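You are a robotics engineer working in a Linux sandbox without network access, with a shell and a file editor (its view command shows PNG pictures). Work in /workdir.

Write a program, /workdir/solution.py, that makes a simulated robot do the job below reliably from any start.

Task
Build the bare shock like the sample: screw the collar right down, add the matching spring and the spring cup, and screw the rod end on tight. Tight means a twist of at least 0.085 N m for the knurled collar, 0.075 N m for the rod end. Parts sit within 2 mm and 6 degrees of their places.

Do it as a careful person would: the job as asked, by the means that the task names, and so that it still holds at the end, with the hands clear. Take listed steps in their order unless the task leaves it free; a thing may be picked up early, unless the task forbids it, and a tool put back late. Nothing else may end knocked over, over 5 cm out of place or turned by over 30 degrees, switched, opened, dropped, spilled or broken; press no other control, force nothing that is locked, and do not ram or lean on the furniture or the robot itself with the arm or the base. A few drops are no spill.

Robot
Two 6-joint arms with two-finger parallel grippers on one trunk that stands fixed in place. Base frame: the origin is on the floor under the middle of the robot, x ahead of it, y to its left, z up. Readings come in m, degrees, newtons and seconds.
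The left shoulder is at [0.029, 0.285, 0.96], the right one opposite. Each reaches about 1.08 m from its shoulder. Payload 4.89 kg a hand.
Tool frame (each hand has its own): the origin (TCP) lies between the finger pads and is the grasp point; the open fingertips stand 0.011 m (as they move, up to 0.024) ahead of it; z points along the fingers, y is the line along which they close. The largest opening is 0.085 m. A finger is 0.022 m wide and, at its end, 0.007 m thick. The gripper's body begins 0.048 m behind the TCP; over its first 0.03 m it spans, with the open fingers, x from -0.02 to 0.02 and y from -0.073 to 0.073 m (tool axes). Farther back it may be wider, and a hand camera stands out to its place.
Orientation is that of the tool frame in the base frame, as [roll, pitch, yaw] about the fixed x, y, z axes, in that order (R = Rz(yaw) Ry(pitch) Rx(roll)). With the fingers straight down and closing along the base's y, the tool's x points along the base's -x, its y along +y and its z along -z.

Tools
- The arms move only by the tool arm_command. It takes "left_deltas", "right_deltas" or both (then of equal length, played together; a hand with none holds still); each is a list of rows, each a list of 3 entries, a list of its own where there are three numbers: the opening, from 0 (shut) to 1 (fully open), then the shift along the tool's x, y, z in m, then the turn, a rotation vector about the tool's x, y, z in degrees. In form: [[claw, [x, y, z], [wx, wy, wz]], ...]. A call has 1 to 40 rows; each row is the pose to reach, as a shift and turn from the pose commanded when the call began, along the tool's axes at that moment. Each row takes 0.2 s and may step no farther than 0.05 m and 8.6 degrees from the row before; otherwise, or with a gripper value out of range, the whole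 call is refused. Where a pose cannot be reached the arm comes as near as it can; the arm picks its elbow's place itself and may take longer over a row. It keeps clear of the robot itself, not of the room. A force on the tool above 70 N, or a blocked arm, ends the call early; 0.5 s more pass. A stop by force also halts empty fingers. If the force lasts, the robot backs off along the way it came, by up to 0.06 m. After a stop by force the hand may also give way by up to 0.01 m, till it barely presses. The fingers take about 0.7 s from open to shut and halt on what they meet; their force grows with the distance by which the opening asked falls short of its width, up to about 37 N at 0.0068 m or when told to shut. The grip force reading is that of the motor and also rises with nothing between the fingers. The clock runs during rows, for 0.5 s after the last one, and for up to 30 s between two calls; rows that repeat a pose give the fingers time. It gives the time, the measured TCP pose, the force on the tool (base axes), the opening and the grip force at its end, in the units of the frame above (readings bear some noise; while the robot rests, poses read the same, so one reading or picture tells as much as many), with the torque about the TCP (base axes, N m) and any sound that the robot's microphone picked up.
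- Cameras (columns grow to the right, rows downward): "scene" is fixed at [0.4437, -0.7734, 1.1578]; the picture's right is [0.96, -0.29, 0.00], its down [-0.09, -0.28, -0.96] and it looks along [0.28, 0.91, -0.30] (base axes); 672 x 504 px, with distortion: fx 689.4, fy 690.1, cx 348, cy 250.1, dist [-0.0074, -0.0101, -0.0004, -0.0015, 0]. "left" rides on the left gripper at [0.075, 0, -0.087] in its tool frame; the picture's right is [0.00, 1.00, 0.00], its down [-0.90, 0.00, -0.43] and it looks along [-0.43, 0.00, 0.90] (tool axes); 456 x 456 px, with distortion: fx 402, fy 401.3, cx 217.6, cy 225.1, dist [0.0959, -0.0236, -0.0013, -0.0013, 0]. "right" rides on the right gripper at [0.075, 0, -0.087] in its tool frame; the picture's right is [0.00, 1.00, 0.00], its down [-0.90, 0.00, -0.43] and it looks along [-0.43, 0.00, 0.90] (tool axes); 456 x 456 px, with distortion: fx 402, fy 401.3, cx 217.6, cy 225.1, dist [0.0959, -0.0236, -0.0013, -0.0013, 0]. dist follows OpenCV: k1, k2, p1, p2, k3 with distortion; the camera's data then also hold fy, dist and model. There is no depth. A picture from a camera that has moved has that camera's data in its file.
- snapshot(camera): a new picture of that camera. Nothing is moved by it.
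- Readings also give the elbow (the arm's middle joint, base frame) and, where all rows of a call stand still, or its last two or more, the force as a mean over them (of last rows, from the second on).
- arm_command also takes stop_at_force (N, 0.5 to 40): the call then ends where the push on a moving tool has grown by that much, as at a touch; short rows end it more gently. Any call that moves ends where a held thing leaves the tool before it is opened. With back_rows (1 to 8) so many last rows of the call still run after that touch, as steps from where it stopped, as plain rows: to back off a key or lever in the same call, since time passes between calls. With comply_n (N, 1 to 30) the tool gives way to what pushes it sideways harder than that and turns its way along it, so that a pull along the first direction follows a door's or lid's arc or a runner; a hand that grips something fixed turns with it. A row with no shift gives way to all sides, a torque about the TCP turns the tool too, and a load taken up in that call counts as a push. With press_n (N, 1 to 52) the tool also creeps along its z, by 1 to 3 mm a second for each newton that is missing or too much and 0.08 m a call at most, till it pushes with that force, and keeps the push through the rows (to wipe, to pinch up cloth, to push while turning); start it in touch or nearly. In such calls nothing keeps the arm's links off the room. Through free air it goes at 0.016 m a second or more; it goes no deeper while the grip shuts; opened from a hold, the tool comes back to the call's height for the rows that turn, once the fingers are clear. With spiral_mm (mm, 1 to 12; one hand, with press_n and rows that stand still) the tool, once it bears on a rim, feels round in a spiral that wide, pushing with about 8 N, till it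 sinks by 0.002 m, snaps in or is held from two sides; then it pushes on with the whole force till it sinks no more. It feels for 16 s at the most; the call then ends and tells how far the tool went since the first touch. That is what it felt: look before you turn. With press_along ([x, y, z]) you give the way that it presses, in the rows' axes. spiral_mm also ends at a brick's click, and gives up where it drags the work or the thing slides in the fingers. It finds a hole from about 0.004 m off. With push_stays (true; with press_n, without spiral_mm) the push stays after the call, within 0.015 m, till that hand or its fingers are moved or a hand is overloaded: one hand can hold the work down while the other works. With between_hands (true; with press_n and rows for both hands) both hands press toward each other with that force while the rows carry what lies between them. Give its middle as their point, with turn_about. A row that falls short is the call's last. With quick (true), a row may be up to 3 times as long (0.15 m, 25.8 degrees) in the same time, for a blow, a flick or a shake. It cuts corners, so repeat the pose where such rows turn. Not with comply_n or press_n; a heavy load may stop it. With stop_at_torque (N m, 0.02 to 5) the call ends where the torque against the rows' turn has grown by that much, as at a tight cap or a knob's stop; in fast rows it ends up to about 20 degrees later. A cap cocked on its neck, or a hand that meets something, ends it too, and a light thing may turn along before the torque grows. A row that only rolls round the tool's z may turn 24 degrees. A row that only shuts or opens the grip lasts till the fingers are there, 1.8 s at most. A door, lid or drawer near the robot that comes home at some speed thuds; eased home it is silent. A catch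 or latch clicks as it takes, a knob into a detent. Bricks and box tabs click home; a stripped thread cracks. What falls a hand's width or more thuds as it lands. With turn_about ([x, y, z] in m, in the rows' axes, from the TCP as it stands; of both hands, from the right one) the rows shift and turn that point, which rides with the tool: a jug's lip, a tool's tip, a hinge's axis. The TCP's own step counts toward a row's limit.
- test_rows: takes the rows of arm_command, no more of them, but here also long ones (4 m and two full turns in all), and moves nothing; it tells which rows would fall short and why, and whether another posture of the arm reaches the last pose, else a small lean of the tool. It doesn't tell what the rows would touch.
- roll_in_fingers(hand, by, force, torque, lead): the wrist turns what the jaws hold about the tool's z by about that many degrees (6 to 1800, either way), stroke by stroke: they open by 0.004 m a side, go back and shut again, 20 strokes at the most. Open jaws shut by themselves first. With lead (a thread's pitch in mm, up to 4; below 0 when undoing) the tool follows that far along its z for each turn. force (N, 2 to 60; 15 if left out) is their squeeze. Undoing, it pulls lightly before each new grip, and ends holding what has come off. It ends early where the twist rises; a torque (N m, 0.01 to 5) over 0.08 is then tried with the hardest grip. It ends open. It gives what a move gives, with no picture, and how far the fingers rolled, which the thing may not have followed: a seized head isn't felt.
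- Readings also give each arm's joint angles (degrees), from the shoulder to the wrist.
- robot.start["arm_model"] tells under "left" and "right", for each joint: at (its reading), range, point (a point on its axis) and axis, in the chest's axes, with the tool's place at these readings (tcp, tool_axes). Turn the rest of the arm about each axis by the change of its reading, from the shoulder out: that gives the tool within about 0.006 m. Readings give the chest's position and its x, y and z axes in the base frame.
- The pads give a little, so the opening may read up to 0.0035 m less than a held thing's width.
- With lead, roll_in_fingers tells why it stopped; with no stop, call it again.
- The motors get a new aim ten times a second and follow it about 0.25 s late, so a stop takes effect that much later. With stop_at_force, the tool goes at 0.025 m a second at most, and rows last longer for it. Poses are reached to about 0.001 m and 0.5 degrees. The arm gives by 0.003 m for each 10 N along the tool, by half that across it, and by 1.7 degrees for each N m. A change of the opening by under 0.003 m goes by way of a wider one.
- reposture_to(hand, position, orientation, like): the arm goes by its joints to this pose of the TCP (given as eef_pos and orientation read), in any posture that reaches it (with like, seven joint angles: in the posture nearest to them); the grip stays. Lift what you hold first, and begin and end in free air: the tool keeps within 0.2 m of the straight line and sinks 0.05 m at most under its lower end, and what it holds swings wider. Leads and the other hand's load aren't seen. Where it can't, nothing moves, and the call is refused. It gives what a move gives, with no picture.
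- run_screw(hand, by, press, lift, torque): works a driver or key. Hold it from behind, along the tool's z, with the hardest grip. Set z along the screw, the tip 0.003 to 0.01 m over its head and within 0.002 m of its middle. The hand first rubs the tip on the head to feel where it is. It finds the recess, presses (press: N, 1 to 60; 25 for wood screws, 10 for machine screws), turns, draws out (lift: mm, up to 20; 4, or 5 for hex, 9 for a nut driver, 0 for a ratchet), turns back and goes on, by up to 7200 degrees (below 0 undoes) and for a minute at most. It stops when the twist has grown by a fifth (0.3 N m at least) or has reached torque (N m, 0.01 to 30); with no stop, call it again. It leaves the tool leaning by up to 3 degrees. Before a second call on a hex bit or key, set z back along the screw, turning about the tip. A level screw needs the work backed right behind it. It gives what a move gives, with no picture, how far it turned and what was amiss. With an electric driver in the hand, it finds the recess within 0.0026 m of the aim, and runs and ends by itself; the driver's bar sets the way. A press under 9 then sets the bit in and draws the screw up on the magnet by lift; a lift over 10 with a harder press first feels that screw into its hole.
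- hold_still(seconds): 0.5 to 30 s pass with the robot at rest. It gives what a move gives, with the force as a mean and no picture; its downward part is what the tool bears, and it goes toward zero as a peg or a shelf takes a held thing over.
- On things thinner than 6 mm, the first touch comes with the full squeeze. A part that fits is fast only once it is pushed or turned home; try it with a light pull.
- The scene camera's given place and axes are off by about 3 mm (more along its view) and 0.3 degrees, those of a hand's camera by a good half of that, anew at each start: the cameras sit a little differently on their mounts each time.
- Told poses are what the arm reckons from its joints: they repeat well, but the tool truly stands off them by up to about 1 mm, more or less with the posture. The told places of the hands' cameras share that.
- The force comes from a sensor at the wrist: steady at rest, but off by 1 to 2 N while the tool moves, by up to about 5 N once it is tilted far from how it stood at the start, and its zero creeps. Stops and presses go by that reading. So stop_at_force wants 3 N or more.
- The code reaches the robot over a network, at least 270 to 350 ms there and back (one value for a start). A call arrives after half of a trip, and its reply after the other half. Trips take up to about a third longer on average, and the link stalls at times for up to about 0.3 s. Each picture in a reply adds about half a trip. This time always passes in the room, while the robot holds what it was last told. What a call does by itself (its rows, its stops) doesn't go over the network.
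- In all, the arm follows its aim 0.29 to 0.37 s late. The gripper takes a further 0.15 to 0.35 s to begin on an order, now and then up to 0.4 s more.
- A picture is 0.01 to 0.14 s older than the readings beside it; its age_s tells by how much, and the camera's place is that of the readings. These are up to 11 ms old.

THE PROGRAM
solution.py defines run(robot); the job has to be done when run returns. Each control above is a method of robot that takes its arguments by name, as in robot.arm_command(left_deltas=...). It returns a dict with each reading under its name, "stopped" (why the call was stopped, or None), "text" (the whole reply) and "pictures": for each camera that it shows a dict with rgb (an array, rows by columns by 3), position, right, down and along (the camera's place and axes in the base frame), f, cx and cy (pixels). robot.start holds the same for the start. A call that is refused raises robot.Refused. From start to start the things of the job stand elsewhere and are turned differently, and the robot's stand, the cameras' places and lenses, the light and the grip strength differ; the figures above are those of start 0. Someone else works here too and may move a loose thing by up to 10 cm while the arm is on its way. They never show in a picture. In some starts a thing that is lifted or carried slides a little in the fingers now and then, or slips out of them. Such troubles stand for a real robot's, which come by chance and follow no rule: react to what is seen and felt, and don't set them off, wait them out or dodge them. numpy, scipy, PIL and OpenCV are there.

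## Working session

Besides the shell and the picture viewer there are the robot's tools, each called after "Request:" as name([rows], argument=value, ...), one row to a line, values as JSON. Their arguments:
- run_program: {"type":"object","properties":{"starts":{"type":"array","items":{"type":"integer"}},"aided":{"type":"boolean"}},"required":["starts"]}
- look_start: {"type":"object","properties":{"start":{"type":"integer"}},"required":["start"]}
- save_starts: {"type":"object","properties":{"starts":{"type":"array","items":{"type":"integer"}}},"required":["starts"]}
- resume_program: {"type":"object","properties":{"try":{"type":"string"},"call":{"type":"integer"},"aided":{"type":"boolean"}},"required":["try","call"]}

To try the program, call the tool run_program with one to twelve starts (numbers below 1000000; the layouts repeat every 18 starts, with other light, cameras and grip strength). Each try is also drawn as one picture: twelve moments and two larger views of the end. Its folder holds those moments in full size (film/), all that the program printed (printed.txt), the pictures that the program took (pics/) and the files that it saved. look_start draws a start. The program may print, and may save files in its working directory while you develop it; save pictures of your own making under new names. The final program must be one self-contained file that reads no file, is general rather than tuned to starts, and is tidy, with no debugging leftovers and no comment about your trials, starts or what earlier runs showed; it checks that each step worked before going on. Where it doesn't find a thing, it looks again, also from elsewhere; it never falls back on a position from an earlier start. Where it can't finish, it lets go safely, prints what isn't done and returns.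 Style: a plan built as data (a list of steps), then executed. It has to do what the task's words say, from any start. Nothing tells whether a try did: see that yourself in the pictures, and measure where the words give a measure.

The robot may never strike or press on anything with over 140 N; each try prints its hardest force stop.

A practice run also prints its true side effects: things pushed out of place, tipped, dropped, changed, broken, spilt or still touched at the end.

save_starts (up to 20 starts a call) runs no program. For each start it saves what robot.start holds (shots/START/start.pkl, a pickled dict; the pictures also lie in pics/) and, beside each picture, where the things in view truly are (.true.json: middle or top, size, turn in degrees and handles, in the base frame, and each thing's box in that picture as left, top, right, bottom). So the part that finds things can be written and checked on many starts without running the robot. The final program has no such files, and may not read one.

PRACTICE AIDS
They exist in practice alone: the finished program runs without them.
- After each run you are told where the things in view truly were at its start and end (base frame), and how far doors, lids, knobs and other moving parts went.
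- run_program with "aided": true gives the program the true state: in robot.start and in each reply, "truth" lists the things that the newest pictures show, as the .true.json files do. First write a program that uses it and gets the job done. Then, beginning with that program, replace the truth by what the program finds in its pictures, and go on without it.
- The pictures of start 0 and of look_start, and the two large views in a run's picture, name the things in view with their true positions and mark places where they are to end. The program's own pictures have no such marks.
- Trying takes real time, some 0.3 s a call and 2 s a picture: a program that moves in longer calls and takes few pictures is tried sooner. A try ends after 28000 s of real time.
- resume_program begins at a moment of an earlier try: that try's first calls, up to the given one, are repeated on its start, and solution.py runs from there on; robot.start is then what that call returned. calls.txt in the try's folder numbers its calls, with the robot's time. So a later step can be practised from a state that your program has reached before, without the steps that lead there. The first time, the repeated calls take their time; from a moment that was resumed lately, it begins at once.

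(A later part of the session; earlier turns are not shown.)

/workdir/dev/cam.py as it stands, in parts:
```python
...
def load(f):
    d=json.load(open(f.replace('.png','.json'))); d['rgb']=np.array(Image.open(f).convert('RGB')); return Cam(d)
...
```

```bash
cd /workdir/dev; cat p_find.py p_debug.py p_d1.py p_drop.py; ls /workdir; ls /workdir/*/ | head -60
```

```text
SHAFT_TIP = 0.09

Stand = namedtuple("Stand", "place yaw")


def fit_stand(view, guess, fitted=(), height_spread=0.0001):
    """The stand near a guess, with the solids fitted so far, and how well the picture bears it out."""
    def frame(values):
        axes = Rotation.from_rotvec([*values[4:], 0]).as_matrix() @ turned(UP, values[3])
        return values[:3] + (UP - axes[:, 2]) * SHAFT_TIP, axes

    solids = [PLATE, LABEL, *SHOCK, *fitted]
    shift = best_shift([view], solids, guess.place, turned(UP, guess.yaw), lattice([0.004, 0.004, 0], [0.0005] * 3))
    values, share = fit_edges([view], solids, frame, [*(guess.place + shift), guess.yaw, 0, 0],
                              [0.003, 0.003, height_spread, 3, 0.002, 0.002], (4, 3, 2, 1.5))
    return Stand(values[:3], values[3]), share


def find_stands(view, table, height_spread=0.0001):
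    """All stands in a picture, each with the tint of its spring, or None if it has none."""
    points, ways = (np.vstack(parts) for parts in zip(PLATE.edges(UP), LABEL.edges(UP)))
    yaws = np.arange(-180, 180, 4)
    shapes = [(points @ turned(UP, yaw).T, ways @ turned(UP, yaw).T) for yaw in yaws]
    found = []
    for _, place, which in level_matches(view, table + PLATE.top, 0.0015, shapes)[:5]:
        guess = Stand(at_height(place, table), yaws[which])
        facing = np.degrees(np.arctan2(*(view.eye - place)[1::-1]))
        coils = np.array([guess.place + level(facing + side) * 0.009 + UP * z
                          for side in range(-60, 61, 20) for z in np.linspace(0.052, 0.072, 9)])
        if view.shows(coils).mean() < 0.5:
            continue
        tint = np.median(view.sample(view.tint, view.project(coils[view.shows(coils)])), axis=0)
        sprung = np.linalg.norm(tint) > 0.3
        stand, share = fit_stand(view, guess, solids_of(PARTS) if sprung else (), height_spread)
        if share > 0.66 and all(np.linalg.norm(stand.place - other.place) > 0.06 for other, _ in found):
            found.append((stand, tint if sprung else None))
    return found


def rings(*sizes):
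    """Points on level circles, each given by its radius and height."""
    return np.array([level(bearing) * radius + UP * z for radius, z in sizes for bearing in range(0, 360, 10)])


Sighting = namedtuple("Sighting", "place rest yaw misfit")
Thread = namedtuple("Thread", "pitch turns hold step nudge tight")


@dataclass(eq=False)
class Part:
    """A part of the shock. Its own frame has its foot at the origin and its axis along z."""
    name: str
    hull: np.ndarray        # points on its outside
    solids: list            # what gives it edges in a picture
    width: float            # between the fingers
    hold: float             # the fingertips' height over its foot as it is carried
    entry: float            # its foot's height over the table where it meets the shock,
    seat: float             # where a push leaves it,
    home: float             # and where it belongs
    grip: float = 0.0       # the opening that is asked for to hold it
    ragged: float = 0.0006  # how far its outline in a picture may stray from its hull
    rolls: tuple = ()       # the turns about its axis with which it may lie on its side
    tint: object = None     # None for black and for bare metal
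    thread: Thread = None

    @property
    def height(self):
        return self.hull[:, 2].max()

    def resting(self, rest, roll=0):
        """Its hull as it rests on a table with its middle over the origin; lying, its top end points along x."""
        axes = {"upright": np.eye(3), "lying": np.roll(np.eye(3), 1, axis=1), "upturned": np.diag([1, -1, -1])}[rest]
        points = (self.hull - UP * self.height / 2) @ turned(UP, roll) @ axes
        return points - UP * points[:, 2].min()

    def symmetry(self, rest):
        """The turn about the vertical after which it looks the same; zero if it does so after any."""
        return 180 * ((rest == "lying") + (self is ROD_END))

    def turn_between(self, before, now):
        return wrap(now.yaw - before.yaw, self.symmetry(now.rest)) if self.symmetry(now.rest) else 0.0

    def unmoved(self, before, now):
        """Whether two sightings agree."""
        return (before is not None and now.rest == before.rest and np.linalg.norm(now.place - before.place) < 0.004
                and abs(self.turn_between(before, now)) < 15)

    def hull_at(self, sighting):
        return sighting.place + self.resting(sighting.rest) @ turned(UP, sighting.yaw).T

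    def solids_at(self, height):
        return [solid._replace(bottom=solid.bottom + height, top=solid.top + height) for solid in self.solids]


COLLAR = Part("collar", rings((0.0125, 0), (0.0125, 0.008)), [Drum(0.0125, 0, 0.008)],
              width=0.025, hold=0.002, entry=0.069, seat=0.041, home=0.036, tint=np.array([2.0, -1.0, -1.0]),
              thread=Thread(pitch=0.00125, turns=4, hold=0.001, step=15, nudge=4, tight=0.085))
SPRING = Part("spring", rings((0.01, 0), (0.01, 0.032)), [Drum(0.01, 0, 0.032)],
              width=0.02, hold=0.014, entry=0.069, seat=0.044, home=0.044, grip=0.013, ragged=0.0012, rolls=(0,))
CUP = Part("spring cup", rings((0.008, 0), (0.0115, 0.003), (0.0115, 0.0105)),
           [Drum(0.0111, 0.003, 0.0105), Drum(0.0021, 0.0104, 0.0105)],
           width=0.023, hold=0.004, entry=0.09, seat=0.073, home=0.073)
ROD_END = Part("rod end", np.vstack([rings((0.0055, 0), (0.0055, 0.011)),
                                     rings((0.0065, -0.0035), (0.0065, 0.0035))[:, [0, 2, 1]] + UP * 0.017]),
               [Drum(0.0055, 0, 0.011)], width=0.011, hold=0.004, entry=0.09, seat=0.087, home=0.083, rolls=(0, 90),
               thread=Thread(pitch=0.0007, turns=6, hold=0.0135, step=30, nudge=7.5, tight=0.075))
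UPTURNED_CUP = [Drum(0.0113, 0, 0.0063), Drum(0.0066, 0.0063, 0.0105), Drum(0.0033, 0.0104, 0.0105)]
PARTS = [COLLAR, SPRING, CUP, ROD_END]


def solids_of(parts):
    return [solid for part in parts for solid in part.solids_at(part.home)]


def find_by_outline(view, part, floor):
    """Where a picture shows a coloured or black part; floor(place) is the height of what lies under it."""
    mask = cv2.morphologyEx((view.coloured(part.tint) & view.clear).astype(np.uint8), cv2.MORPH_CLOSE, np.ones((3, 3)))
    hidden = ndimage.binary_dilation(~view.clear)
    size = np.linalg.norm(np.ptp(part.hull, axis=0))
    for contour in cv2.findContours(mask, cv2.RETR_LIST, cv2.CHAIN_APPROX_NONE)[0]:
        outline = contour[:, 0]
        if cv2.contourArea(contour, True) > -60 or hidden[outline[:, 1], outline[:, 0]].any():
            continue
        place = view.on_plane(outline.mean(axis=0), floor(view.eye) + part.height / 2)
        if 0.3 * size < np.max(extents(outline) + extents(-outline)) / view.scale(place) < 1.2 * size:
            for rest, roll in [("upright", 0)] + [("lying", roll) for roll in part.rolls]:
                hull = part.resting(rest, roll)
                foot, yaw, misfit = fit_outline(view, outline, hull, floor(place), range(0, 360, 10) if part.symmetry(rest) else [0])
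                if mask[view.filled(foot + hull @ turned(UP, yaw).T)].mean() > 0.45:
                    yield Sighting(foot, rest, yaw, misfit / part.ragged)


def find_cup(view, table, floor):
    """Where a picture shows a round, uncoloured face of the cup's size with a dark hole, which is wider underneath."""
    shape = tuple(np.vstack(parts) for parts in zip(*(solid.edges(UP) for solid in CUP.solids)))
    disc = np.array([point for point in lattice([0.005, 0.005, 0], [0.0004] * 3) if np.linalg.norm(point) < 0.005])
    for z in (table, table + PLATE.top):
        for _, top, _ in level_matches(view, z + CUP.height, 0.0007, [shape])[:8]:
            tones, tints = (view.sample(image, view.project(top + disc)) for image in (view.tone, view.tint))
            darkest, face = np.percentile(tones, [3, 70])
            if floor(top) != z or np.linalg.norm(tints, axis=1).mean() > 0.15 or darkest > 0.75 * face or face < 0.45:
                continue
            hole = disc[tones < (darkest + face) / 2]
            radius = np.sqrt(len(hole) / len(disc)) * 0.005
            rest, solids = ("upright", CUP.solids) if radius < 0.0026 else ("upturned", UPTURNED_CUP)
            values, share = fit_edges([view], solids, lambda values: (at_height(values, z), np.eye(3)),
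                                      (top + hole.mean(axis=0))[:2], [0.003, 0.003], (3, 2, 1.5))
            is_round = np.sqrt(2 * hole.var(axis=0).sum()) < 1.2 * radius
            if is_round and view.shows(at_height(values, z) + CUP.hull).mean() > 0.9:
                yield Sighting(at_height(values, z), rest, 0.0, (1 - share) / 0.55)


def sits_at(view, part, foot):
    """Whether a side view shows a part's colour down to this foot; of the cup, whether it hides the spring's top."""
    if part is CUP:
        return view.coloured(SPRING.tint)[view.filled(foot + rings((0.009, 0.0055), (0.009, 0.0105)))].mean() < 0.025
    facing = np.degrees(np.arctan2(*(view.eye - foot)[1::-1]))
    heights, needed = (np.linspace(0.001, 0.01, 10), 0.5) if part is SPRING else (np.linspace(0.001, 0.003, 5), 0.8)
    band = np.array([foot + level(facing + side) * part.width / 2 + UP * z for side in range(-30, 31, 10) for z in heights])
    colour = view.tone < 0.35 if part is ROD_END else view.coloured(part.tint)
    return view.sample(colour, view.project(band)).mean() > needed


# ================= development only
import pickle as _pk, sys as _sys, traceback as _tb
_run = run
def run(robot):
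    LOG = []; F = open('trace.txt', 'w'); T = {}; B = [None]
    def who():
        f = _sys._getframe(2); o = []
        while f and f.f_code.co_name != 'carry_out':
            if f.f_code.co_name not in ('play', 'snapshot', '<lambda>', 'wrapped'): o.append(f.f_code.co_name)
            f = f.f_back
        return '<'.join(o[:3])
    def wrapm(name):
        fn = getattr(robot, name)
        def wrapped(**k):
            r = fn(**k); n[0] += 1
            for t in r.get('truth', []): T[t['name']] = t
            b = B[0]
            if name == 'snapshot':
                h = next(h for h in b.hands if h.side == k['camera'])
                LOG.append(dict(r['pictures'][h.side], hand=(h.read('eef_pos'), h.axes, h.width), mount=h.mount, tag=who(), side=h.side, n=n[0], table=b.bench.table, stand=b.bench.stand and tuple(b.bench.stand),
                                sample=b.bench.sample and tuple(b.bench.sample), fitted=[p.name for p in b.bench.fitted], hold=b.hold and (b.hold.part.name, b.hold.foot), pose=tuple(h.pose), truth={t['name']: t for t in r.get('truth', [])}))
                F.write('%d PIC#%d %s %s\n' % (n[0], len(LOG) - 1, who(), ' '.join('%s=%s/%s/%s' % (a[:8], t['centre'], t['yaw'], t['tilt']) for a, t in LOG[-1]['truth'].items() if a in ('knurled collar', 'blue coil spring', 'spring cup', 'rod end', 'shock stand'))))
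            elif 'time' in r:
                s = 'left' if 'left_deltas' in k else 'right' if 'right_deltas' in k else b.hand.side
                A = Rotation.from_euler('xyz', r[s + '_orientation'], degrees=True).as_matrix(); tp = np.array(r[s + '_eef_pos']) + TIP * A[:, 2]
                F.write('%d t%.0f %s %s tips %.4f %.4f %.4f hd %.1f ln %.1f w %.4f F %s tw %.3f %s %s\n' % (n[0], r['time'], s[0], who(), *tp, np.degrees(np.arctan2(-A[0, 1], A[1, 1])), np.degrees(np.arctan2(-A[2, 0], -A[2, 2])), r[s + '_grip_width'], np.round(r[s + '_ft_force'], 1).tolist(),
                        float(np.array(r[s + '_ft_torque']) @ A[:, 2] / A[2, 2]), {a: v for a, v in k.items() if 'deltas' not in a and a != 'press_along'} or '', (r['stopped'] or '') + (' SOUND ' + str(r['sound']) if r.get('sound') else '')))
            F.flush(); return r
        setattr(robot, name, wrapped)
    n = [0]
    for m in ('arm_command', 'snapshot', 'hold_still'): wrapm(m)
    init = Builder.__init__
    def new(self, r): init(self, r); B[0] = self
    Builder.__init__ = new
    for nm in ('move', 'feel', 'grip'):
        def mk(fn):
            def wrapped(self, *a, **k):
                before = B[0].hold
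                r = fn(self, *a, **k)
                if B[0].hold or fn.__name__ == 'grip' and _sys._getframe(1).f_code.co_name == 'take': self.snapshot()
                return r
            return wrapped
        setattr(Hand, nm, mk(getattr(Hand, nm)))
    import builtins; pr = builtins.print
    globals()['print'] = lambda *a: (pr('[%d]' % n[0], *a), F.write('## ' + ' '.join(map(str, a)) + '\n'))
    globals()['note'] = lambda *a: F.write('# ' + ' '.join(map(str, a)) + '\n')
    try: _run(robot)
    except Exception: pr(_tb.format_exc()[-700:])
    _pk.dump(LOG, open('log.pkl', 'wb')); F.close()
DROPS = [(ROD_END, "tip"), (CUP, "flip"), (COLLAR, "flip"), (SPRING, "tip"), (ROD_END, "tip")]; BUILD = True


# ================= practice only: knock parts over on purpose and have them righted
_rng = np.random.default_rng()
def topple(self, part, how):
    bench = self.bench
    if how == "flip":
        grasp = self.look_at_part(part); s = bench.loose[part]._replace(rest="upturned"); bench.loose[part] = s
        hand, grasp = self.choose_grasp(part); self.travel(hand, grasp.at(self.height(CARRY)), opening=part.width + .011)
        assert grasp.lean == 48 or print("no flip grasp") or True
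        self.descend(grasp); hand.grip(0); del bench.loose[part]; self.hold = Hold(part, np.zeros(3), grasp)
        pose = self.choose_landing(part, s, grasp); self.set_down(pose); spot = pose.tips
    else:
        self.take(part); hand = self.hand; opts = []
        for _ in range(600):
            spot = bench.spots()[_rng.integers(10)] + np.append(_rng.uniform(-.01, .01, 2), 0)
            pose = Pose(spot + UP * (0.035 if how == "tip" else CARRY), hand.outward(spot) + _rng.uniform(-160, 160), -50 if how == "tip" else self.hold.origin.lean)
            if self.suits(hand, pose) and spot[0] > bench.stand.place[0] - .125:
                ob = bench.obstacles(spot); opts.append((min(np.hypot(*(ob - spot)[:, :2].T).min(), .035) + clearance(pose, .04, ob), pose))
        pose = max(opts, key=lambda o: o[0])[1]; spot = pose.tips
        self.travel(hand, pose.at(self.height(CARRY))); hand.move(pose); self.hold = None; hand.release(); self.rise()
    print("toppled", part.name, how, np.round(spot, 3))
    with suppress(Trouble):
        self.search(lambda: part in bench.loose, [(spot[0] - .02, spot[1], 0)])
    print("seen", part.name, part in bench.loose and bench.loose[part].rest)

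def fetch(self, part):
    if part not in self.bench.loose: return
    self.take(part); self.set_down(self.hold.origin); print("fetched", part.name)

PLAN[2:2 if BUILD else None] = [Step("%s %s" % (n, p.name), f, a) for p, how in DROPS for n, f, a in (("topple", topple, (p, how)), ("fetch", fetch, (p,)))]
TRIES = 3
_carry_out = carry_out
def carry_out(builder, step):
    return _carry_out(builder, step) or step.action in (topple, fetch)
dev
pics
runs
shots
solution.py
start0
/workdir/dev/:
cam.py
crop.py
d1.py
dimf.py
dims.py
dump.py
e1.py
e2.py
e3.py
e4.py
e5.py
e6.py
e7.py
e8.py
e9.py
ev.py
kin.py
lib0.py
mk.sh
mont.py
mounts.pkl
old_task.py.txt
p_bench.py
p_d1.py
p_debug.py
p_drop.py
p_find.py
p_fit.py
p_hand.py
p_head.py
p_shapes.py
p_task.py
p_view.py
pics.py
rep.py
replay.py
slips.py
sub.py
tr.sh
vt.py

/workdir/pics/:

/workdir/runs/:
002_start17
003_start0
004_start0
005_start6
006_start0
007_start0
008_start0
009_start20
009_start21
009_start23
009_start24
009_start27
009_start29
009_start31
```

```bash
cd /workdir; ls shots | tr '\n' ' '; python3 - <<'E'
import json,glob,numpy as np
for s in range(18):
    T={}
    for f in glob.glob(f'shots/{s}/pics/*.true.json'):
        j=json.load(open(f)); j=j if isinstance(j,list) else j.get('things',j)
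        for t in j: T[t['name']]=t
    if not T: continue
    key='centre' if 'centre' in next(iter(T.values())) else 'top'
    st=np.array(T['shock stand'].get('centre') or T['shock stand'].get('top'))
    print(s, st[:2].round(3), ' '.join('%s(%.2f,%.2f)'%(n[:9].replace(' ','_'),*(np.array(t.get('centre') or t.get('top'))-st)[:2]) for n,t in sorted(T.items()) if any(k in n for k in ('collar','spring','rod end','table','bench'))))
E
cat dev/sub.py dev/rep.py dev/tr.sh dev/replay.py
```

```text
0 1 10 11 12 13 14 15 16 17 2 3 4 5 6 7 8 9 0 [ 0.826 -0.03 ] blue_coil(-0.08,-0.01) knurled_c(0.03,-0.08) rod_end(-0.08,-0.12) spring_cu(-0.11,-0.05) yellow_co(-0.09,0.09)
def sub(f,a,b,n=1):
    f='/workdir/dev/'+f; s=open(f).read(); assert s.count(a)>=1,(f,a); open(f,'w').write(s.replace(a,b) if n==0 else s.replace(a,b,n))
"""rep.py RUNPREFIX [-v]: one compact block per run"""
import sys,glob,re,pickle,numpy as np
N={'collar':'knurled collar','spring':'blue coil spring','spring cup':'spring cup','rod end':'rod end'}
for d in sorted(glob.glob('/workdir/runs/%s*'%sys.argv[1]),key=lambda d:(d.split('_start')[0],int(d.split('start')[-1]))):
    try: T=open(d+'/trace.txt').read().split('\n'); L=pickle.load(open(d+'/log.pkl','rb'))
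    except Exception as e: print(d,e); continue
    s=int(d.split('start')[-1]); print('==',d.split('/')[-1],'layout',s%18,[l[3:110] for l in T if l.startswith('##')])
    seq=[];cur=None
    for l in T:
        m=re.match(r'(\d+) t(\d+) (\w) (\S+) tips (\S+) (\S+) (\S+) hd (\S+) ln (\S+) w (\S+) F \[(.*?)\] tw (\S+)(.*)',l)
        if 'SOUND' in l: print('   ',l[:40],l[l.index('SOUND'):][:100])
        if not m: continue
        if 'turn_part' in m[4]:
            if cur is None: cur=[]; seq.append(cur)
            cur.append((float(m[12]),float(m[11].split(',')[2]),float(m[9]),m[3],float(m[10])))
        elif 'shock_shows' in m[4] or 'inspect' in m[4]: cur=None
        if 'spiral' in m[13]: print('    spiral at call',m[1],m[7])
    for c in seq:
        a=np.array([x[0] for x in c]); print('    screw %s ln%.0f n=%d free %.3f+-%.3f max %.2f Fz %.1f last'%(c[-1][3],c[-1][2],len(c),a[:-8].mean(),a[:-8].std(),a[:-8].max(),np.mean([x[1] for x in c[-3:]])),np.round(a[-8:],2).tolist(),'w',c[-1][4])
    o=[];hand=[]
    for p in L:
        t=p['truth']
        if re.search('inspect|shock_shows',p['tag']) and 'shock stand' in t: o.append('%.0f'%(t['shock stand']['yaw']+90))
        if p['hold'] and N[p['hold'][0]] in t:
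            tcp,A,w=p['hand']; tips=tcp+.024*A[:,2]; q=t[N[p['hold'][0]]]
            hand.append((p['hold'][0],p['n'],(np.array(q['centre'])-tips)@A*1000,q['tilt'],tuple(p['hold'][1])))
    if o: print('    stand yaw',o)
    for key in dict.fromkeys((h[0],h[4]) for h in hand):
        H=[h for h in hand if (h[0],h[4])==key]; D=np.array([h[2] for h in H])
        if np.ptp(D,axis=0).max()>1.9 or np.ptp([h[3] for h in H])>2 or '-v' in sys.argv: print('    in hand',key[0],' '.join('%d:%s t%d'%(h[1],np.round(h[2]).astype(int).tolist(),h[3]) for h in H).replace(', ',','))
#!/bin/bash
# tr.sh RUN from to [name] : compact trace; PIC lines show only the truth of name
awk -v a=$2 -v b=$3 '/^#/{if(on)print;next}{on=($1>=a&&$1<=b)} on' /workdir/runs/${1/_/_start}/trace.txt | python3 -c "
import sys,re
last=''
for l in sys.stdin:
    if 'PIC' in l:
        m=re.search(r'${4:-XXX}=(\[.*?\]\S*)',l)
        if m and m[1]!=last: print('   ',l.split()[0],m[1].replace(' ','')); last=m[1]
    else: print(re.sub(r' t\d+ | tips| tw \S+|\{.*?\}|; the commanded.*|\(\w+ hand\)|0\.(?=\d{4})',' ',l.rstrip()).replace(', ',',').replace('  ',' ')[:150])"
"""replay(run, upto): a Builder whose bench has taken in the logged pictures up to a call"""
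import sys; sys.path.insert(0,'/workdir/dev')
from vt import *
import glob
g=loadsrc(*SRC,'p_task.py')
def replay(run,upto,first=0):
    class R: start=pickle.load(open(sorted(glob.glob('/workdir/shots/*/start.pkl'))[0],'rb'))
    B=g['Builder'](R); b=B.bench; g['SPRING'].tint=np.array([-.344,-.112,.461])
    for p in pickle.load(open('/workdir/runs/%s/log.pkl'%run.replace('_','_start'),'rb')):
        if p['n']>upto or not p['tag'].startswith('look<') or p['hold'] or 'shock_shows' in p['tag'] or 'look_at_stand<put' in p['tag'] or 'look_at_stand<screw' in p['tag']: continue
        v=g['View'](p,p['mount'],*p['hand'])
        if p['stand']: b.stand=g['Stand'](*p['stand']); b.table=p['table']
        if p['sample']: b.sample=g['Stand'](*p['sample'])
        if not (p['stand'] and p['sample']): b.note_stands(v)
        b.fitted=[q for q in g['PARTS'] if q.name in p['fitted']]
        b.note_parts(v)
    return BTraceback (most recent call last):
  File "<stdin>", line 9, in <module>
KeyError: 'shock stand'
```

View /workdir/start0/pics/000_scene.png

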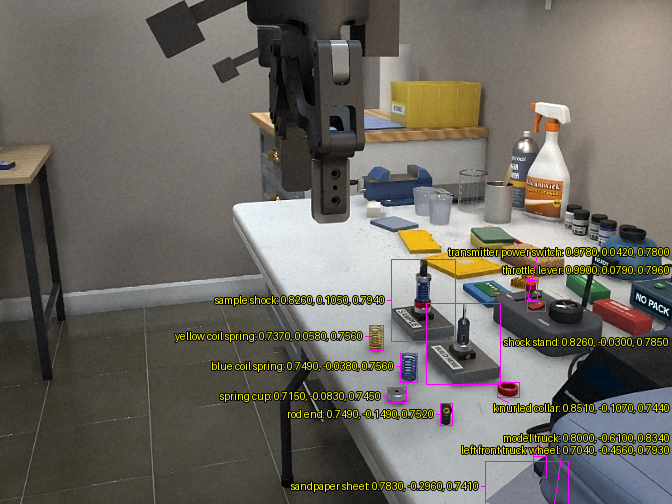

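```bash
cd /workdir; python3 - <<'E'
import json,glob,numpy as np
S={0:(.826,-.03),3:(.826,-.03),14:(.826,-.03),7:(.826,.02),15:(.826,.07),1:(.876,-.03),11:(.876,-.03),13:(.876,-.03),5:(.876,.02),9:(.876,.02),10:(.876,.02),16:(.876,.02),2:(.876,.07),4:(.876,.07),8:(.876,.07),6:(.926,-.03),12:(.926,-.03),17:(.926,-.03)}
for s in range(18):
    T={}
    for f in glob.glob(f'shots/{s}/pics/*.true.json'):
        j=json.load(open(f)); j=j if isinstance(j,list) else j.get('things',j)
        for t in j: T[t['name']]=t
    st=np.array(S[s])
    print(s, st, ' '.join('%s(%.2f,%.2f)'%(n[:6].replace(' ','_'),*(np.array(t.get('centre') or t.get('top'))[:2]-st)) for n,t in sorted(T.items()) if any(k in n for k in ('collar','spring','rod end'))))
E
dev/tr.sh 016_61 1 9999 | grep -n -B3 -A3 "##" | head -120
```

```text
0 [ 0.826 -0.03 ] blue_c(-0.08,-0.01) knurle(0.03,-0.08) rod_en(-0.08,-0.12) spring(-0.11,-0.05) yellow(-0.09,0.09)
1 [ 0.876 -0.03 ] blue_c(-0.11,-0.02) knurle(-0.08,-0.11) rod_en(-0.07,0.02) spring(-0.15,0.07) yellow(-0.09,0.09)
2 [0.876 0.07 ] blue_c(-0.07,0.02) knurle(0.02,-0.12) rod_en(-0.07,-0.08) spring(-0.11,-0.07) yellow(-0.09,0.09)
3 [ 0.826 -0.03 ] blue_c(-0.10,0.14) knurle(-0.03,-0.12) rod_en(-0.12,-0.02) spring(-0.13,-0.05) yellow(-0.09,0.09)
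4 [0.876 0.07 ] blue_c(-0.09,0.02) knurle(0.03,-0.12) rod_en(-0.07,-0.10) spring(-0.11,-0.06) yellow(-0.09,0.09)
5 [0.876 0.02 ] blue_c(-0.14,-0.06) knurle(-0.06,-0.12) rod_en(0.01,-0.12) spring(-0.08,0.03) yellow(-0.09,0.09)
6 [ 0.926 -0.03 ] blue_c(-0.14,0.10) knurle(-0.10,-0.01) rod_en(-0.11,0.03) spring(-0.08,0.04)
7 [0.826 0.02 ] blue_c(-0.12,0.05) knurle(0.06,-0.11) rod_en(-0.01,-0.08) spring(-0.10,-0.02) yellow(-0.09,0.09)
8 [0.876 0.07 ] blue_c(-0.11,-0.06) knurle(-0.07,-0.11) rod_en(-0.06,-0.06) spring(0.03,-0.10) yellow(-0.09,0.09)
9 [0.876 0.02 ] blue_c(-0.14,0.12) knurle(0.04,-0.10) rod_en(-0.00,-0.12) spring(-0.11,-0.01) yellow(-0.09,0.09)
10 [0.876 0.02 ] blue_c(-0.09,0.03) knurle(-0.07,-0.08) rod_en(-0.12,-0.10) spring(-0.15,0.11) yellow(-0.09,0.09)
11 [ 0.876 -0.03 ] blue_c(-0.11,-0.07) knurle(-0.10,-0.03) rod_en(-0.06,-0.05) spring(-0.10,0.13)
12 [ 0.926 -0.03 ] blue_c(-0.12,-0.09) knurle(-0.07,-0.08) rod_en(-0.13,-0.01) spring(-0.07,0.04) yellow(-0.09,0.09)
13 [ 0.876 -0.03 ] blue_c(-0.12,0.03) knurle(-0.02,-0.11) rod_en(-0.07,-0.08) spring(-0.13,-0.04) yellow(-0.09,0.09)
14 [ 0.826 -0.03 ] blue_c(-0.11,-0.08) knurle(0.02,-0.11) rod_en(-0.05,-0.06) spring(-0.10,-0.03) yellow(-0.09,0.09)
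15 [0.826 0.07 ] blue_c(-0.11,0.00) knurle(-0.03,-0.10) rod_en(-0.08,-0.09) spring(-0.12,-0.05) yellow(-0.09,0.09)
16 [0.876 0.02 ] blue_c(-0.10,-0.01) knurle(-0.07,-0.11) rod_en(-0.14,-0.12) spring(0.02,-0.12) yellow(-0.09,0.09)
17 [ 0.926 -0.03 ] blue_c(-0.10,-0.01) knurle(-0.06,-0.10) rod_en(-0.07,-0.05) spring(-0.12,-0.07) yellow(-0.09,0.09)
16-25 r move<topple  7651 - 0289 7743 hd -173.7 ln -50.2 w 0112 F [-1.5,-0.4,-2.6] 
17-27 r grip<release<topple  7648 - 0279 7749 hd -173.8 ln -49.8 w 0200 F [-2.1,-0.6,-2.5] 
18-28 r move<rise<topple  7651 - 0279 8695 hd -173.8 ln -49.8 w 0200 F [-1.8,-0.5,-3.1] 
19:## toppled rod end tip [ 0.765 -0.028 0.775]
20-29 r move<travel<search  7453 - 0281 9604 hd -0.1 ln -0.0 w 0848 F [0.5,-0.5,-0.1] 
21-31 r move<park<travel  5496 - 2929 9994 hd 0.0 ln -0.0 w 0848 F [-0.1,-0.3,0.7] 
22-32 l move<travel<search  6498 1203 9596 hd -27.1 ln 9.8 w 0851 F [-0.5,0.1,0.3] 
--
30-43 l move<park<travel  5500 2934 9998 hd 0.2 ln 0.1 w 0851 F [0.7,0.2,-0.2] 
31-44 r move<travel<search  5797 - 2000 9599 hd 22.8 ln 9.9 w 0848 F [-0.1,-0.8,-1.5] 
32-45 r move<travel<search  6999 - 1999 9602 hd 0.1 ln 0.1 w 0848 F [-0.6,0.1,0.1] 
33:## seen rod end lying
34-47 r move<park<travel  5503 - 2937 1.0001 hd 0.1 ln 0.2 w 0848 F [0.0,0.1,0.2] 
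35-48 l move<travel<look_at_stand  7056 0198 9406 hd -31.7 ln 10.1 w 0605 F [0.1,0.9,0.7] 
36-49 l move<travel<look_at_stand  8264 0196 8695 hd -27.8 ln -0.0 w 0605 F [-0.3,0.5,-0.6] 
--
80-117 r grip<take<fetch  8103 - 0619 7465 hd 39.3 ln 29.9 w 0131 F [-0.3,0.0,-1.3] 
81-119 r move<rise<travel  8103 - 0620 8702 hd 39.3 ln 29.9 w 0131 F [-0.7,-0.4,-2.3] 
82-121 r move<travel<set_down  8133 - 0636 8678 hd 112.2 ln -22.0 w 0000 F [-1.1,-0.6,-0.7]  stopped in row 14 : the held thing left the tool 
83:## fetch rod end: the right hand was stopped: stopped in row 14 : the held thing left the tool 
84-122 r move<travel<look_at_part  7286 - 0034 8724 hd -178.6 ln -0.0 w 0339 F [0.7,-0.1,-0.4] 
85-123 r feel<descend<look_at_part  7295 - 0042 7944 hd -178.1 ln 0.3 w 0339 F [0.0,-0.3,1.6]  
86-125 r move<rise<travel  7295 - 0042 8694 hd -178.1 ln 0.3 w 0339 F [1.2,-0.3,0.3] 
87-126 r move<travel<topple  7288 - 0038 8702 hd -179.7 ln -0.2 w 0339 F [0.5,0.0,0.6] 
88:## no flip grasp
89-127 r feel<descend<topple  7292 - 0033 7408 hd -180.0 ln -0.1 w 0339 F [0.0,0.4,0.7]  
90-128 r grip<topple  7292 - 0033 7407 hd -180.0 ln -0.1 w 0224 F [-0.3,0.4,0.9] 
91-129 r move<rise<travel  7293 - 0035 8697 hd -180.0 ln -0.1 w 0224 F [0.3,0.2,-0.4] 
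--
94-135 r move<set_down<topple  7286 - 0044 7416 hd -8.3 ln -0.1 w 0224 F [-0.1,0.3,0.2] 
95-137 r grip<release<set_down  7286 - 0044 7416 hd -8.3 ln -0.1 w 0317 F [0.0,0.4,0.1] 
96-138 r move<rise<set_down  7282 - 0044 8697 hd -8.3 ln -0.1 w 0317 F [0.2,-0.2,-0.2] 
97:## toppled spring cup flip [ 0.728 -0.005 0.741]
98-139 r move<travel<search  7086 - 0042 9601 hd 0.1 ln 0.2 w 0851 F [0.6,-0.3,0.6] 
99:## seen spring cup upright
100-141 r move<travel<look_at_part  7291 - 0052 8698 hd -178.2 ln 0.2 w 0336 F [-0.1,-0.1,0.2] 
101-142 r feel<descend<look_at_part  7288 - 0047 7951 hd -178.2 ln -0.1 w 0336 F [1.0,0.3,0.9]  
102-144 r move<take<fetch  7288 - 0047 7952 hd -178.2 ln -0.1 w 0336 F [0.8,0.0,1.0] 
--
108-154 r move<set_down<fetch  7295 - 0048 7449 hd -178.2 ln -0.1 w 0227 F [0.0,0.6,0.0] 
109-156 r grip<release<set_down  7295 - 0048 7449 hd -178.2 ln -0.1 w 0317 F [0.1,0.7,-0.4] 
110-157 r move<rise<set_down  7295 - 0047 8695 hd -178.2 ln 0.1 w 0317 F [0.2,0.1,0.4] 
111:## fetched spring cup
112-158 r move<travel<look_at_part  8888 - 0918 8705 hd -113.6 ln 0.1 w 0368 F [-0.7,0.9,-0.1] 
113-159 r move<travel<look_at_part  8888 - 0918 8706 hd -113.5 ln 0.1 w 0368 F [-0.3,0.7,0.5] 
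114-160 r feel<descend<look_at_part  8890 - 0921 7950 hd -113.5 ln 0.1 w 0365 F [0.3,-0.2,0.8]  
--
119-166 r move<rise<travel  8956 - 0947 8702 hd -22.8 ln 48.1 w 0248 F [-1.8,-0.5,-1.9] 
120-168 r move<travel<set_down  8511 - 0770 8704 hd -176.5 ln -68.2 w 0248 F [-2.3,-0.5,-3.1] 
121-170 r feel<set_down<topple  8429 - 0771 7846 hd -176.4 ln -68.8 w 0248 F [-1.3,-0.9,-3.3]  stopped in row 23 : the arm was blocked (forearm on somethi
122:## topple collar: the hand met something on its way down
123-172 r move<rise<travel  8430 - 0769 8701 hd -176.4 ln -68.8 w 0248 F [-2.4,-0.6,-3.3] 
124-174 r move<travel<set_down  8949 - 0945 8704 hd -22.4 ln 48.1 w 0248 F [-1.9,-0.4,-1.5] 
125-176 r feel<set_down<let_go  8954 - 0953 7496 hd -22.9 ln 48.1 w 0248 F [-0.9,-0.4,0.0]  stopped in row 26 : the force on the tool changed by as much a
--
141-197 r move<rise<travel  8956 - 0947 8698 hd -17.7 ln 47.9 w 0248 F [-1.5,-0.4,-1.3] 
142-199 r move<travel<set_down  8893 - 0923 8697 hd 161.4 ln -68.1 w 0248 F [-2.5,-1.4,-1.8] 
143-201 r feel<set_down<topple  8919 - 0915 8093 hd 161.4 ln -68.6 w 0248 F [-2.3,-1.4,-3.1]  stopped in row 20 : the arm was blocked (forearm on somethin
144:## topple collar: the hand met something on its way down
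145-203 r move<rise<travel  8920 - 0913 8699 hd 161.4 ln -68.5 w 0248 F [-2.1,-0.8,-2.9] 
146-205 r move<travel<set_down  8957 - 0951 8701 hd -17.6 ln 48.1 w 0248 F [-2.1,-0.6,-1.5] 
147-207 r feel<set_down<let_go  8952 - 0948 7494 hd -17.6 ln 48.1 w 0248 F [-2.0,-0.7,-1.1]  stopped in row 26 : the force on the tool changed by as much 
--
158-222 r feel<descend<look_at_part  8881 - 0924 7945 hd -83.6 ln -0.2 w 0365 F [0.4,0.3,0.7]  
159-224 r move<rise<travel  8877 - 0928 8704 hd -83.6 ln -0.2 w 0365 F [0.7,0.2,0.2] 
160-225 r move<travel<topple  8884 - 0922 8692 hd -108.3 ln -0.2 w 0365 F [1.0,0.3,0.5] 
161:## no flip grasp
162-226 r feel<descend<topple  8887 - 0924 7415 hd -108.3 ln -0.2 w 0365 F [0.0,-0.3,0.2]  
163-227 r grip<topple  8890 - 0926 7418 hd -108.3 ln -0.0 w 0248 F [0.9,0.1,2.2] 
164-228 r move<rise<travel  8884 - 0924 8699 hd -108.3 ln 0.2 w 0248 F [0.1,0.0,0.4] 
--
167-234 r move<set_down<topple  8516 - 0770 7437 hd 63.6 ln 0.1 w 0248 F [0.1,-0.6,0.0] 
168-236 r grip<release<set_down  8516 - 0770 7437 hd 63.6 ln 0.1 w 0336 F [0.2,-0.6,0.5] 
169-237 r move<rise<set_down  8514 - 0768 8698 hd 63.6 ln 0.1 w 0336 F [0.3,-0.5,-0.1] 
170:## toppled collar flip [ 0.851 -0.077 0.741]
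171-238 r move<travel<search  8314 - 0767 9603 hd -0.1 ln 0.2 w 0848 F [0.2,0.1,-0.5] 
172:## seen collar upright
173-240 r move<park<travel  5498 - 2945 1.0007 hd 0.0 ln -0.1 w 0848 F [0.5,0.2,0.4] 
174-241 l move<travel<look_at_part  7316 - 0777 9377 hd -36.5 ln 9.9 w 0365 F [0.5,0.5,0.1] 
175-242 l move<travel<look_at_part  8525 - 0773 8697 hd -32.2 ln 8.0 w 0365 F [-0.1,0.7,0.1] 
--
183-255 l move<set_down<fetch  8517 - 0771 7427 hd -32.2 ln 8.0 w 0248 F [0.2,0.6,0.2] 
184-257 l grip<release<set_down  8516 - 0771 7426 hd -32.2 ln 8.0 w 0336 F [0.3,0.3,0.7] 
185-258 l move<rise<set_down  8522 - 0773 8689 hd -32.2 ln 8.0 w 0336 F [0.4,0.1,-0.9] 
186:## fetched collar
187-259 l move<travel<look_at_part  7066 0668 8685 hd -133.6 ln 0.1 w 0312 F [0.8,-0.3,-0.8] 
188-260 l feel<descend<look_at_part  7069 0665 7949 hd -133.5 ln 0.1 w 0312 F [-0.1,0.5,-0.2]  
189-262 l move<take<topple  7074 0675 7952 hd -133.5 ln 0.1 w 0312 F [0.2,0.0,0.3] 
--
194-270 l move<topple  8224 - 0704 7745 hd -174.9 ln -50.3 w 0200 F [0.5,-0.5,1.8] 
195-272 l grip<release<topple  8223 - 0705 7743 hd -175.0 ln -50.0 w 0288 F [1.1,-0.6,1.0] 
196-273 l move<rise<topple  8224 - 0705 8686 hd -175.0 ln -49.9 w 0288 F [1.9,-0.3,0.8] 
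197:## toppled spring tip [ 0.822 -0.071 0.774]
198-274 l move<park<travel  5508 2939 1.0012 hd -0.0 ln -0.0 w 0288 F [-0.5,-0.4,-0.7] 
199-275 r move<travel<search  6823 - 0710 9588 hd 29.4 ln 9.8 w 0848 F [-0.2,0.5,-0.6] 
200-276 r move<travel<search  8024 - 0706 9583 hd -0.1 ln 0.1 w 0848 F [0.1,0.3,-0.1] 
201:## seen spring lying
202-278 r move<travel<look_at_part  8056 - 0712 8698 hd 4.0 ln -0.3 w 0307 F [0.4,0.6,0.2] 
203-280 r move<take<fetch  8062 - 0713 8698 hd 3.7 ln 30.2 w 0307 F [-0.5,0.4,-2.1] 
204-281 r feel<descend<take  8060 - 0707 7469 hd 3.7 ln 30.2 w 0307 F [-0.3,-0.2,-1.2]  
--
233-323 l move<travel<search  6028 3087 9912 hd 1.2 ln -0.2 w 0851 F [-0.4,0.9,-0.1] 
234-324 l move<travel<search  7003 3779 9741 hd -39.9 ln -7.6 w 0851 F [-0.1,-0.1,-0.4] 
235-326 l move<travel<search  7451 3117 9654 hd 110.0 ln 3.3 w 0851 F [-0.5,0.2,-1.0] 
236:## fetch spring: not everything that is needed can be seen
237:## topple rod end: row 1 steps farther than a row can; nothing moved
238:## topple rod end: row 1 steps farther than a row can; nothing moved
239:## topple rod end: row 1 steps farther than a row can; nothing moved
240:## put the collar on: row 1 steps farther than a row can; nothing moved
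241:## put the collar on: row 1 steps farther than a row can; nothing moved
242:## put the collar on: row 1 steps farther than a row can; nothing moved
243:## Not done: put the collar on; screw the collar right down; put the matching spring on; put the spring cup on; put the rod end on; screw the rod end 
```

```bash
cd /workdir; dev/tr.sh 016_61 281 322; sed -n '284,292p' runs/016_start61/calls.txt | cut -c1-300
```

```text
281 r feel<descend<take  8060 - 0707 7469 hd 3.7 ln 30.2 w 0307 F [-0.3,-0.2,-1.2]  
282 r grip<take<fetch  8060 - 0707 7469 hd 3.7 ln 30.2 w 0200 F [-0.6,-0.3,-1.3] 
284 r move<rise<travel  8055 - 0706 8698 hd 3.7 ln 30.1 w 0200 F [-0.6,0.0,-2.0] 
286 r move<travel<set_down  7071 0668 8700 hd 166.9 ln -60.0 w 0200 F [-1.6,-0.7,-2.6] 
288 r feel<set_down<take  7072 0667 7571 hd 166.7 ln -60.2 w 0200 F [-2.0,-1.0,2.2]  
290 r move<set_down<take  7073 0667 7570 hd 166.8 ln -60.1 w 0200 F [-1.9,-0.6,0.4] 
292 r grip<release<set_down  7071 0671 7559 hd 166.8 ln -59.7 w 0288 F [-1.9,-0.8,-2.6] 
293 r move<rise<set_down  7065 0664 8699 hd 166.8 ln -59.7 w 0288 F [-2.3,-0.3,-2.5] 
294 r move<park<travel  6832 0667 8844 hd 142.8 ln -46.5 w 0288 F [-1.0,-0.3,-1.3] 
295 l move<travel<search  5511 2953 9993 hd 0.2 ln -0.3 w 0835 F [2.2,10.4,-4.7] 
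296 l move<travel<search  6476 3613 9835 hd 34.1 ln -8.3 w 0851 F [-0.1,0.1,-0.7] 
298 l move<travel<search  6847 4521 9764 hd 34.1 ln -8.3 w 0851 F [0.1,-0.9,-0.3] 
300 l move<park<travel  4168 4698 1.0649 hd 34.3 ln -8.0 w 0851 F [0.2,0.1,-0.8] 
301 r move<travel<search  5158 - 0877 7829 hd 165.1 ln -31.8 w 0851 F [-0.9,0.2,-0.2] 
302 r move<travel<search  4497 - 0367 6966 hd 142.6 ln -46.3 w 0851 F [-1.2,-0.9,-0.9] 
304 r move<park<travel  6825 0667 8845 hd 142.6 ln -46.1 w 0851 F [-1.9,-0.9,-1.0] 
305 l move<travel<search  4474 4670 1.0194 hd 18.1 ln 0.5 w 0851 F [-0.6,0.0,0.4] 
306 l move<travel<search  5443 5358 1.0020 hd 34.3 ln -8.2 w 0851 F [-0.2,0.0,-0.4] 
308 l move<park<travel  4163 4698 1.0656 hd 34.1 ln -8.0 w 0851 F [0.0,0.4,-0.6] 
309 r move<travel<search  6335 - 0129 8342 hd 158.8 ln -34.0 w 0851 F [-1.5,-0.5,-0.4] 
310 r move<travel<search  5668 0374 7473 hd 142.5 ln -46.4 w 0851 F [-1.0,-1.0,-1.4] 
312 r move<travel<search  4488 - 1625 7767 hd 142.5 ln -46.3 w 0851 F [-1.6,-0.8,-1.2] 
314 r move<park<travel  6829 0665 8836 hd 142.6 ln -46.3 w 0851 F [-1.3,-0.6,-0.8] 
315 l move<travel<search  6005 4538 9921 hd 13.3 ln 0.2 w 0851 F [-0.1,0.4,-0.5] 
316 l move<travel<search  6974 5224 9744 hd -15.2 ln -10.0 w 0851 F [0.1,0.2,-0.2] 
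318 l move<park<travel  4166 4699 1.0657 hd 34.1 ln -8.1 w 0851 F [0.8,0.1,-0.5] 
319 r move<travel<search  5185 - 0263 7477 hd 160.7 ln -33.6 w 0851 F [-0.7,-0.4,-0.1] 
320 r move<travel<search  4524 0240 6606 hd -167.3 ln -27.8 w 0851 F [-1.2,-0.8,-0.6] 
322 r move<park<travel  6830 0666 8839 hd 142.6 ln -46.4 w 0851 F [-1.7,-1.1,-1.0] 
284 699.9 s arm_command
285 700.5 s snapshot
286 707.5 s arm_command
287 707.8 s snapshot
288 714.0 s arm_command
289 714.4 s snapshot
290 716.0 s arm_command
291 716.4 s snapshot
292 718.4 s arm_command
```

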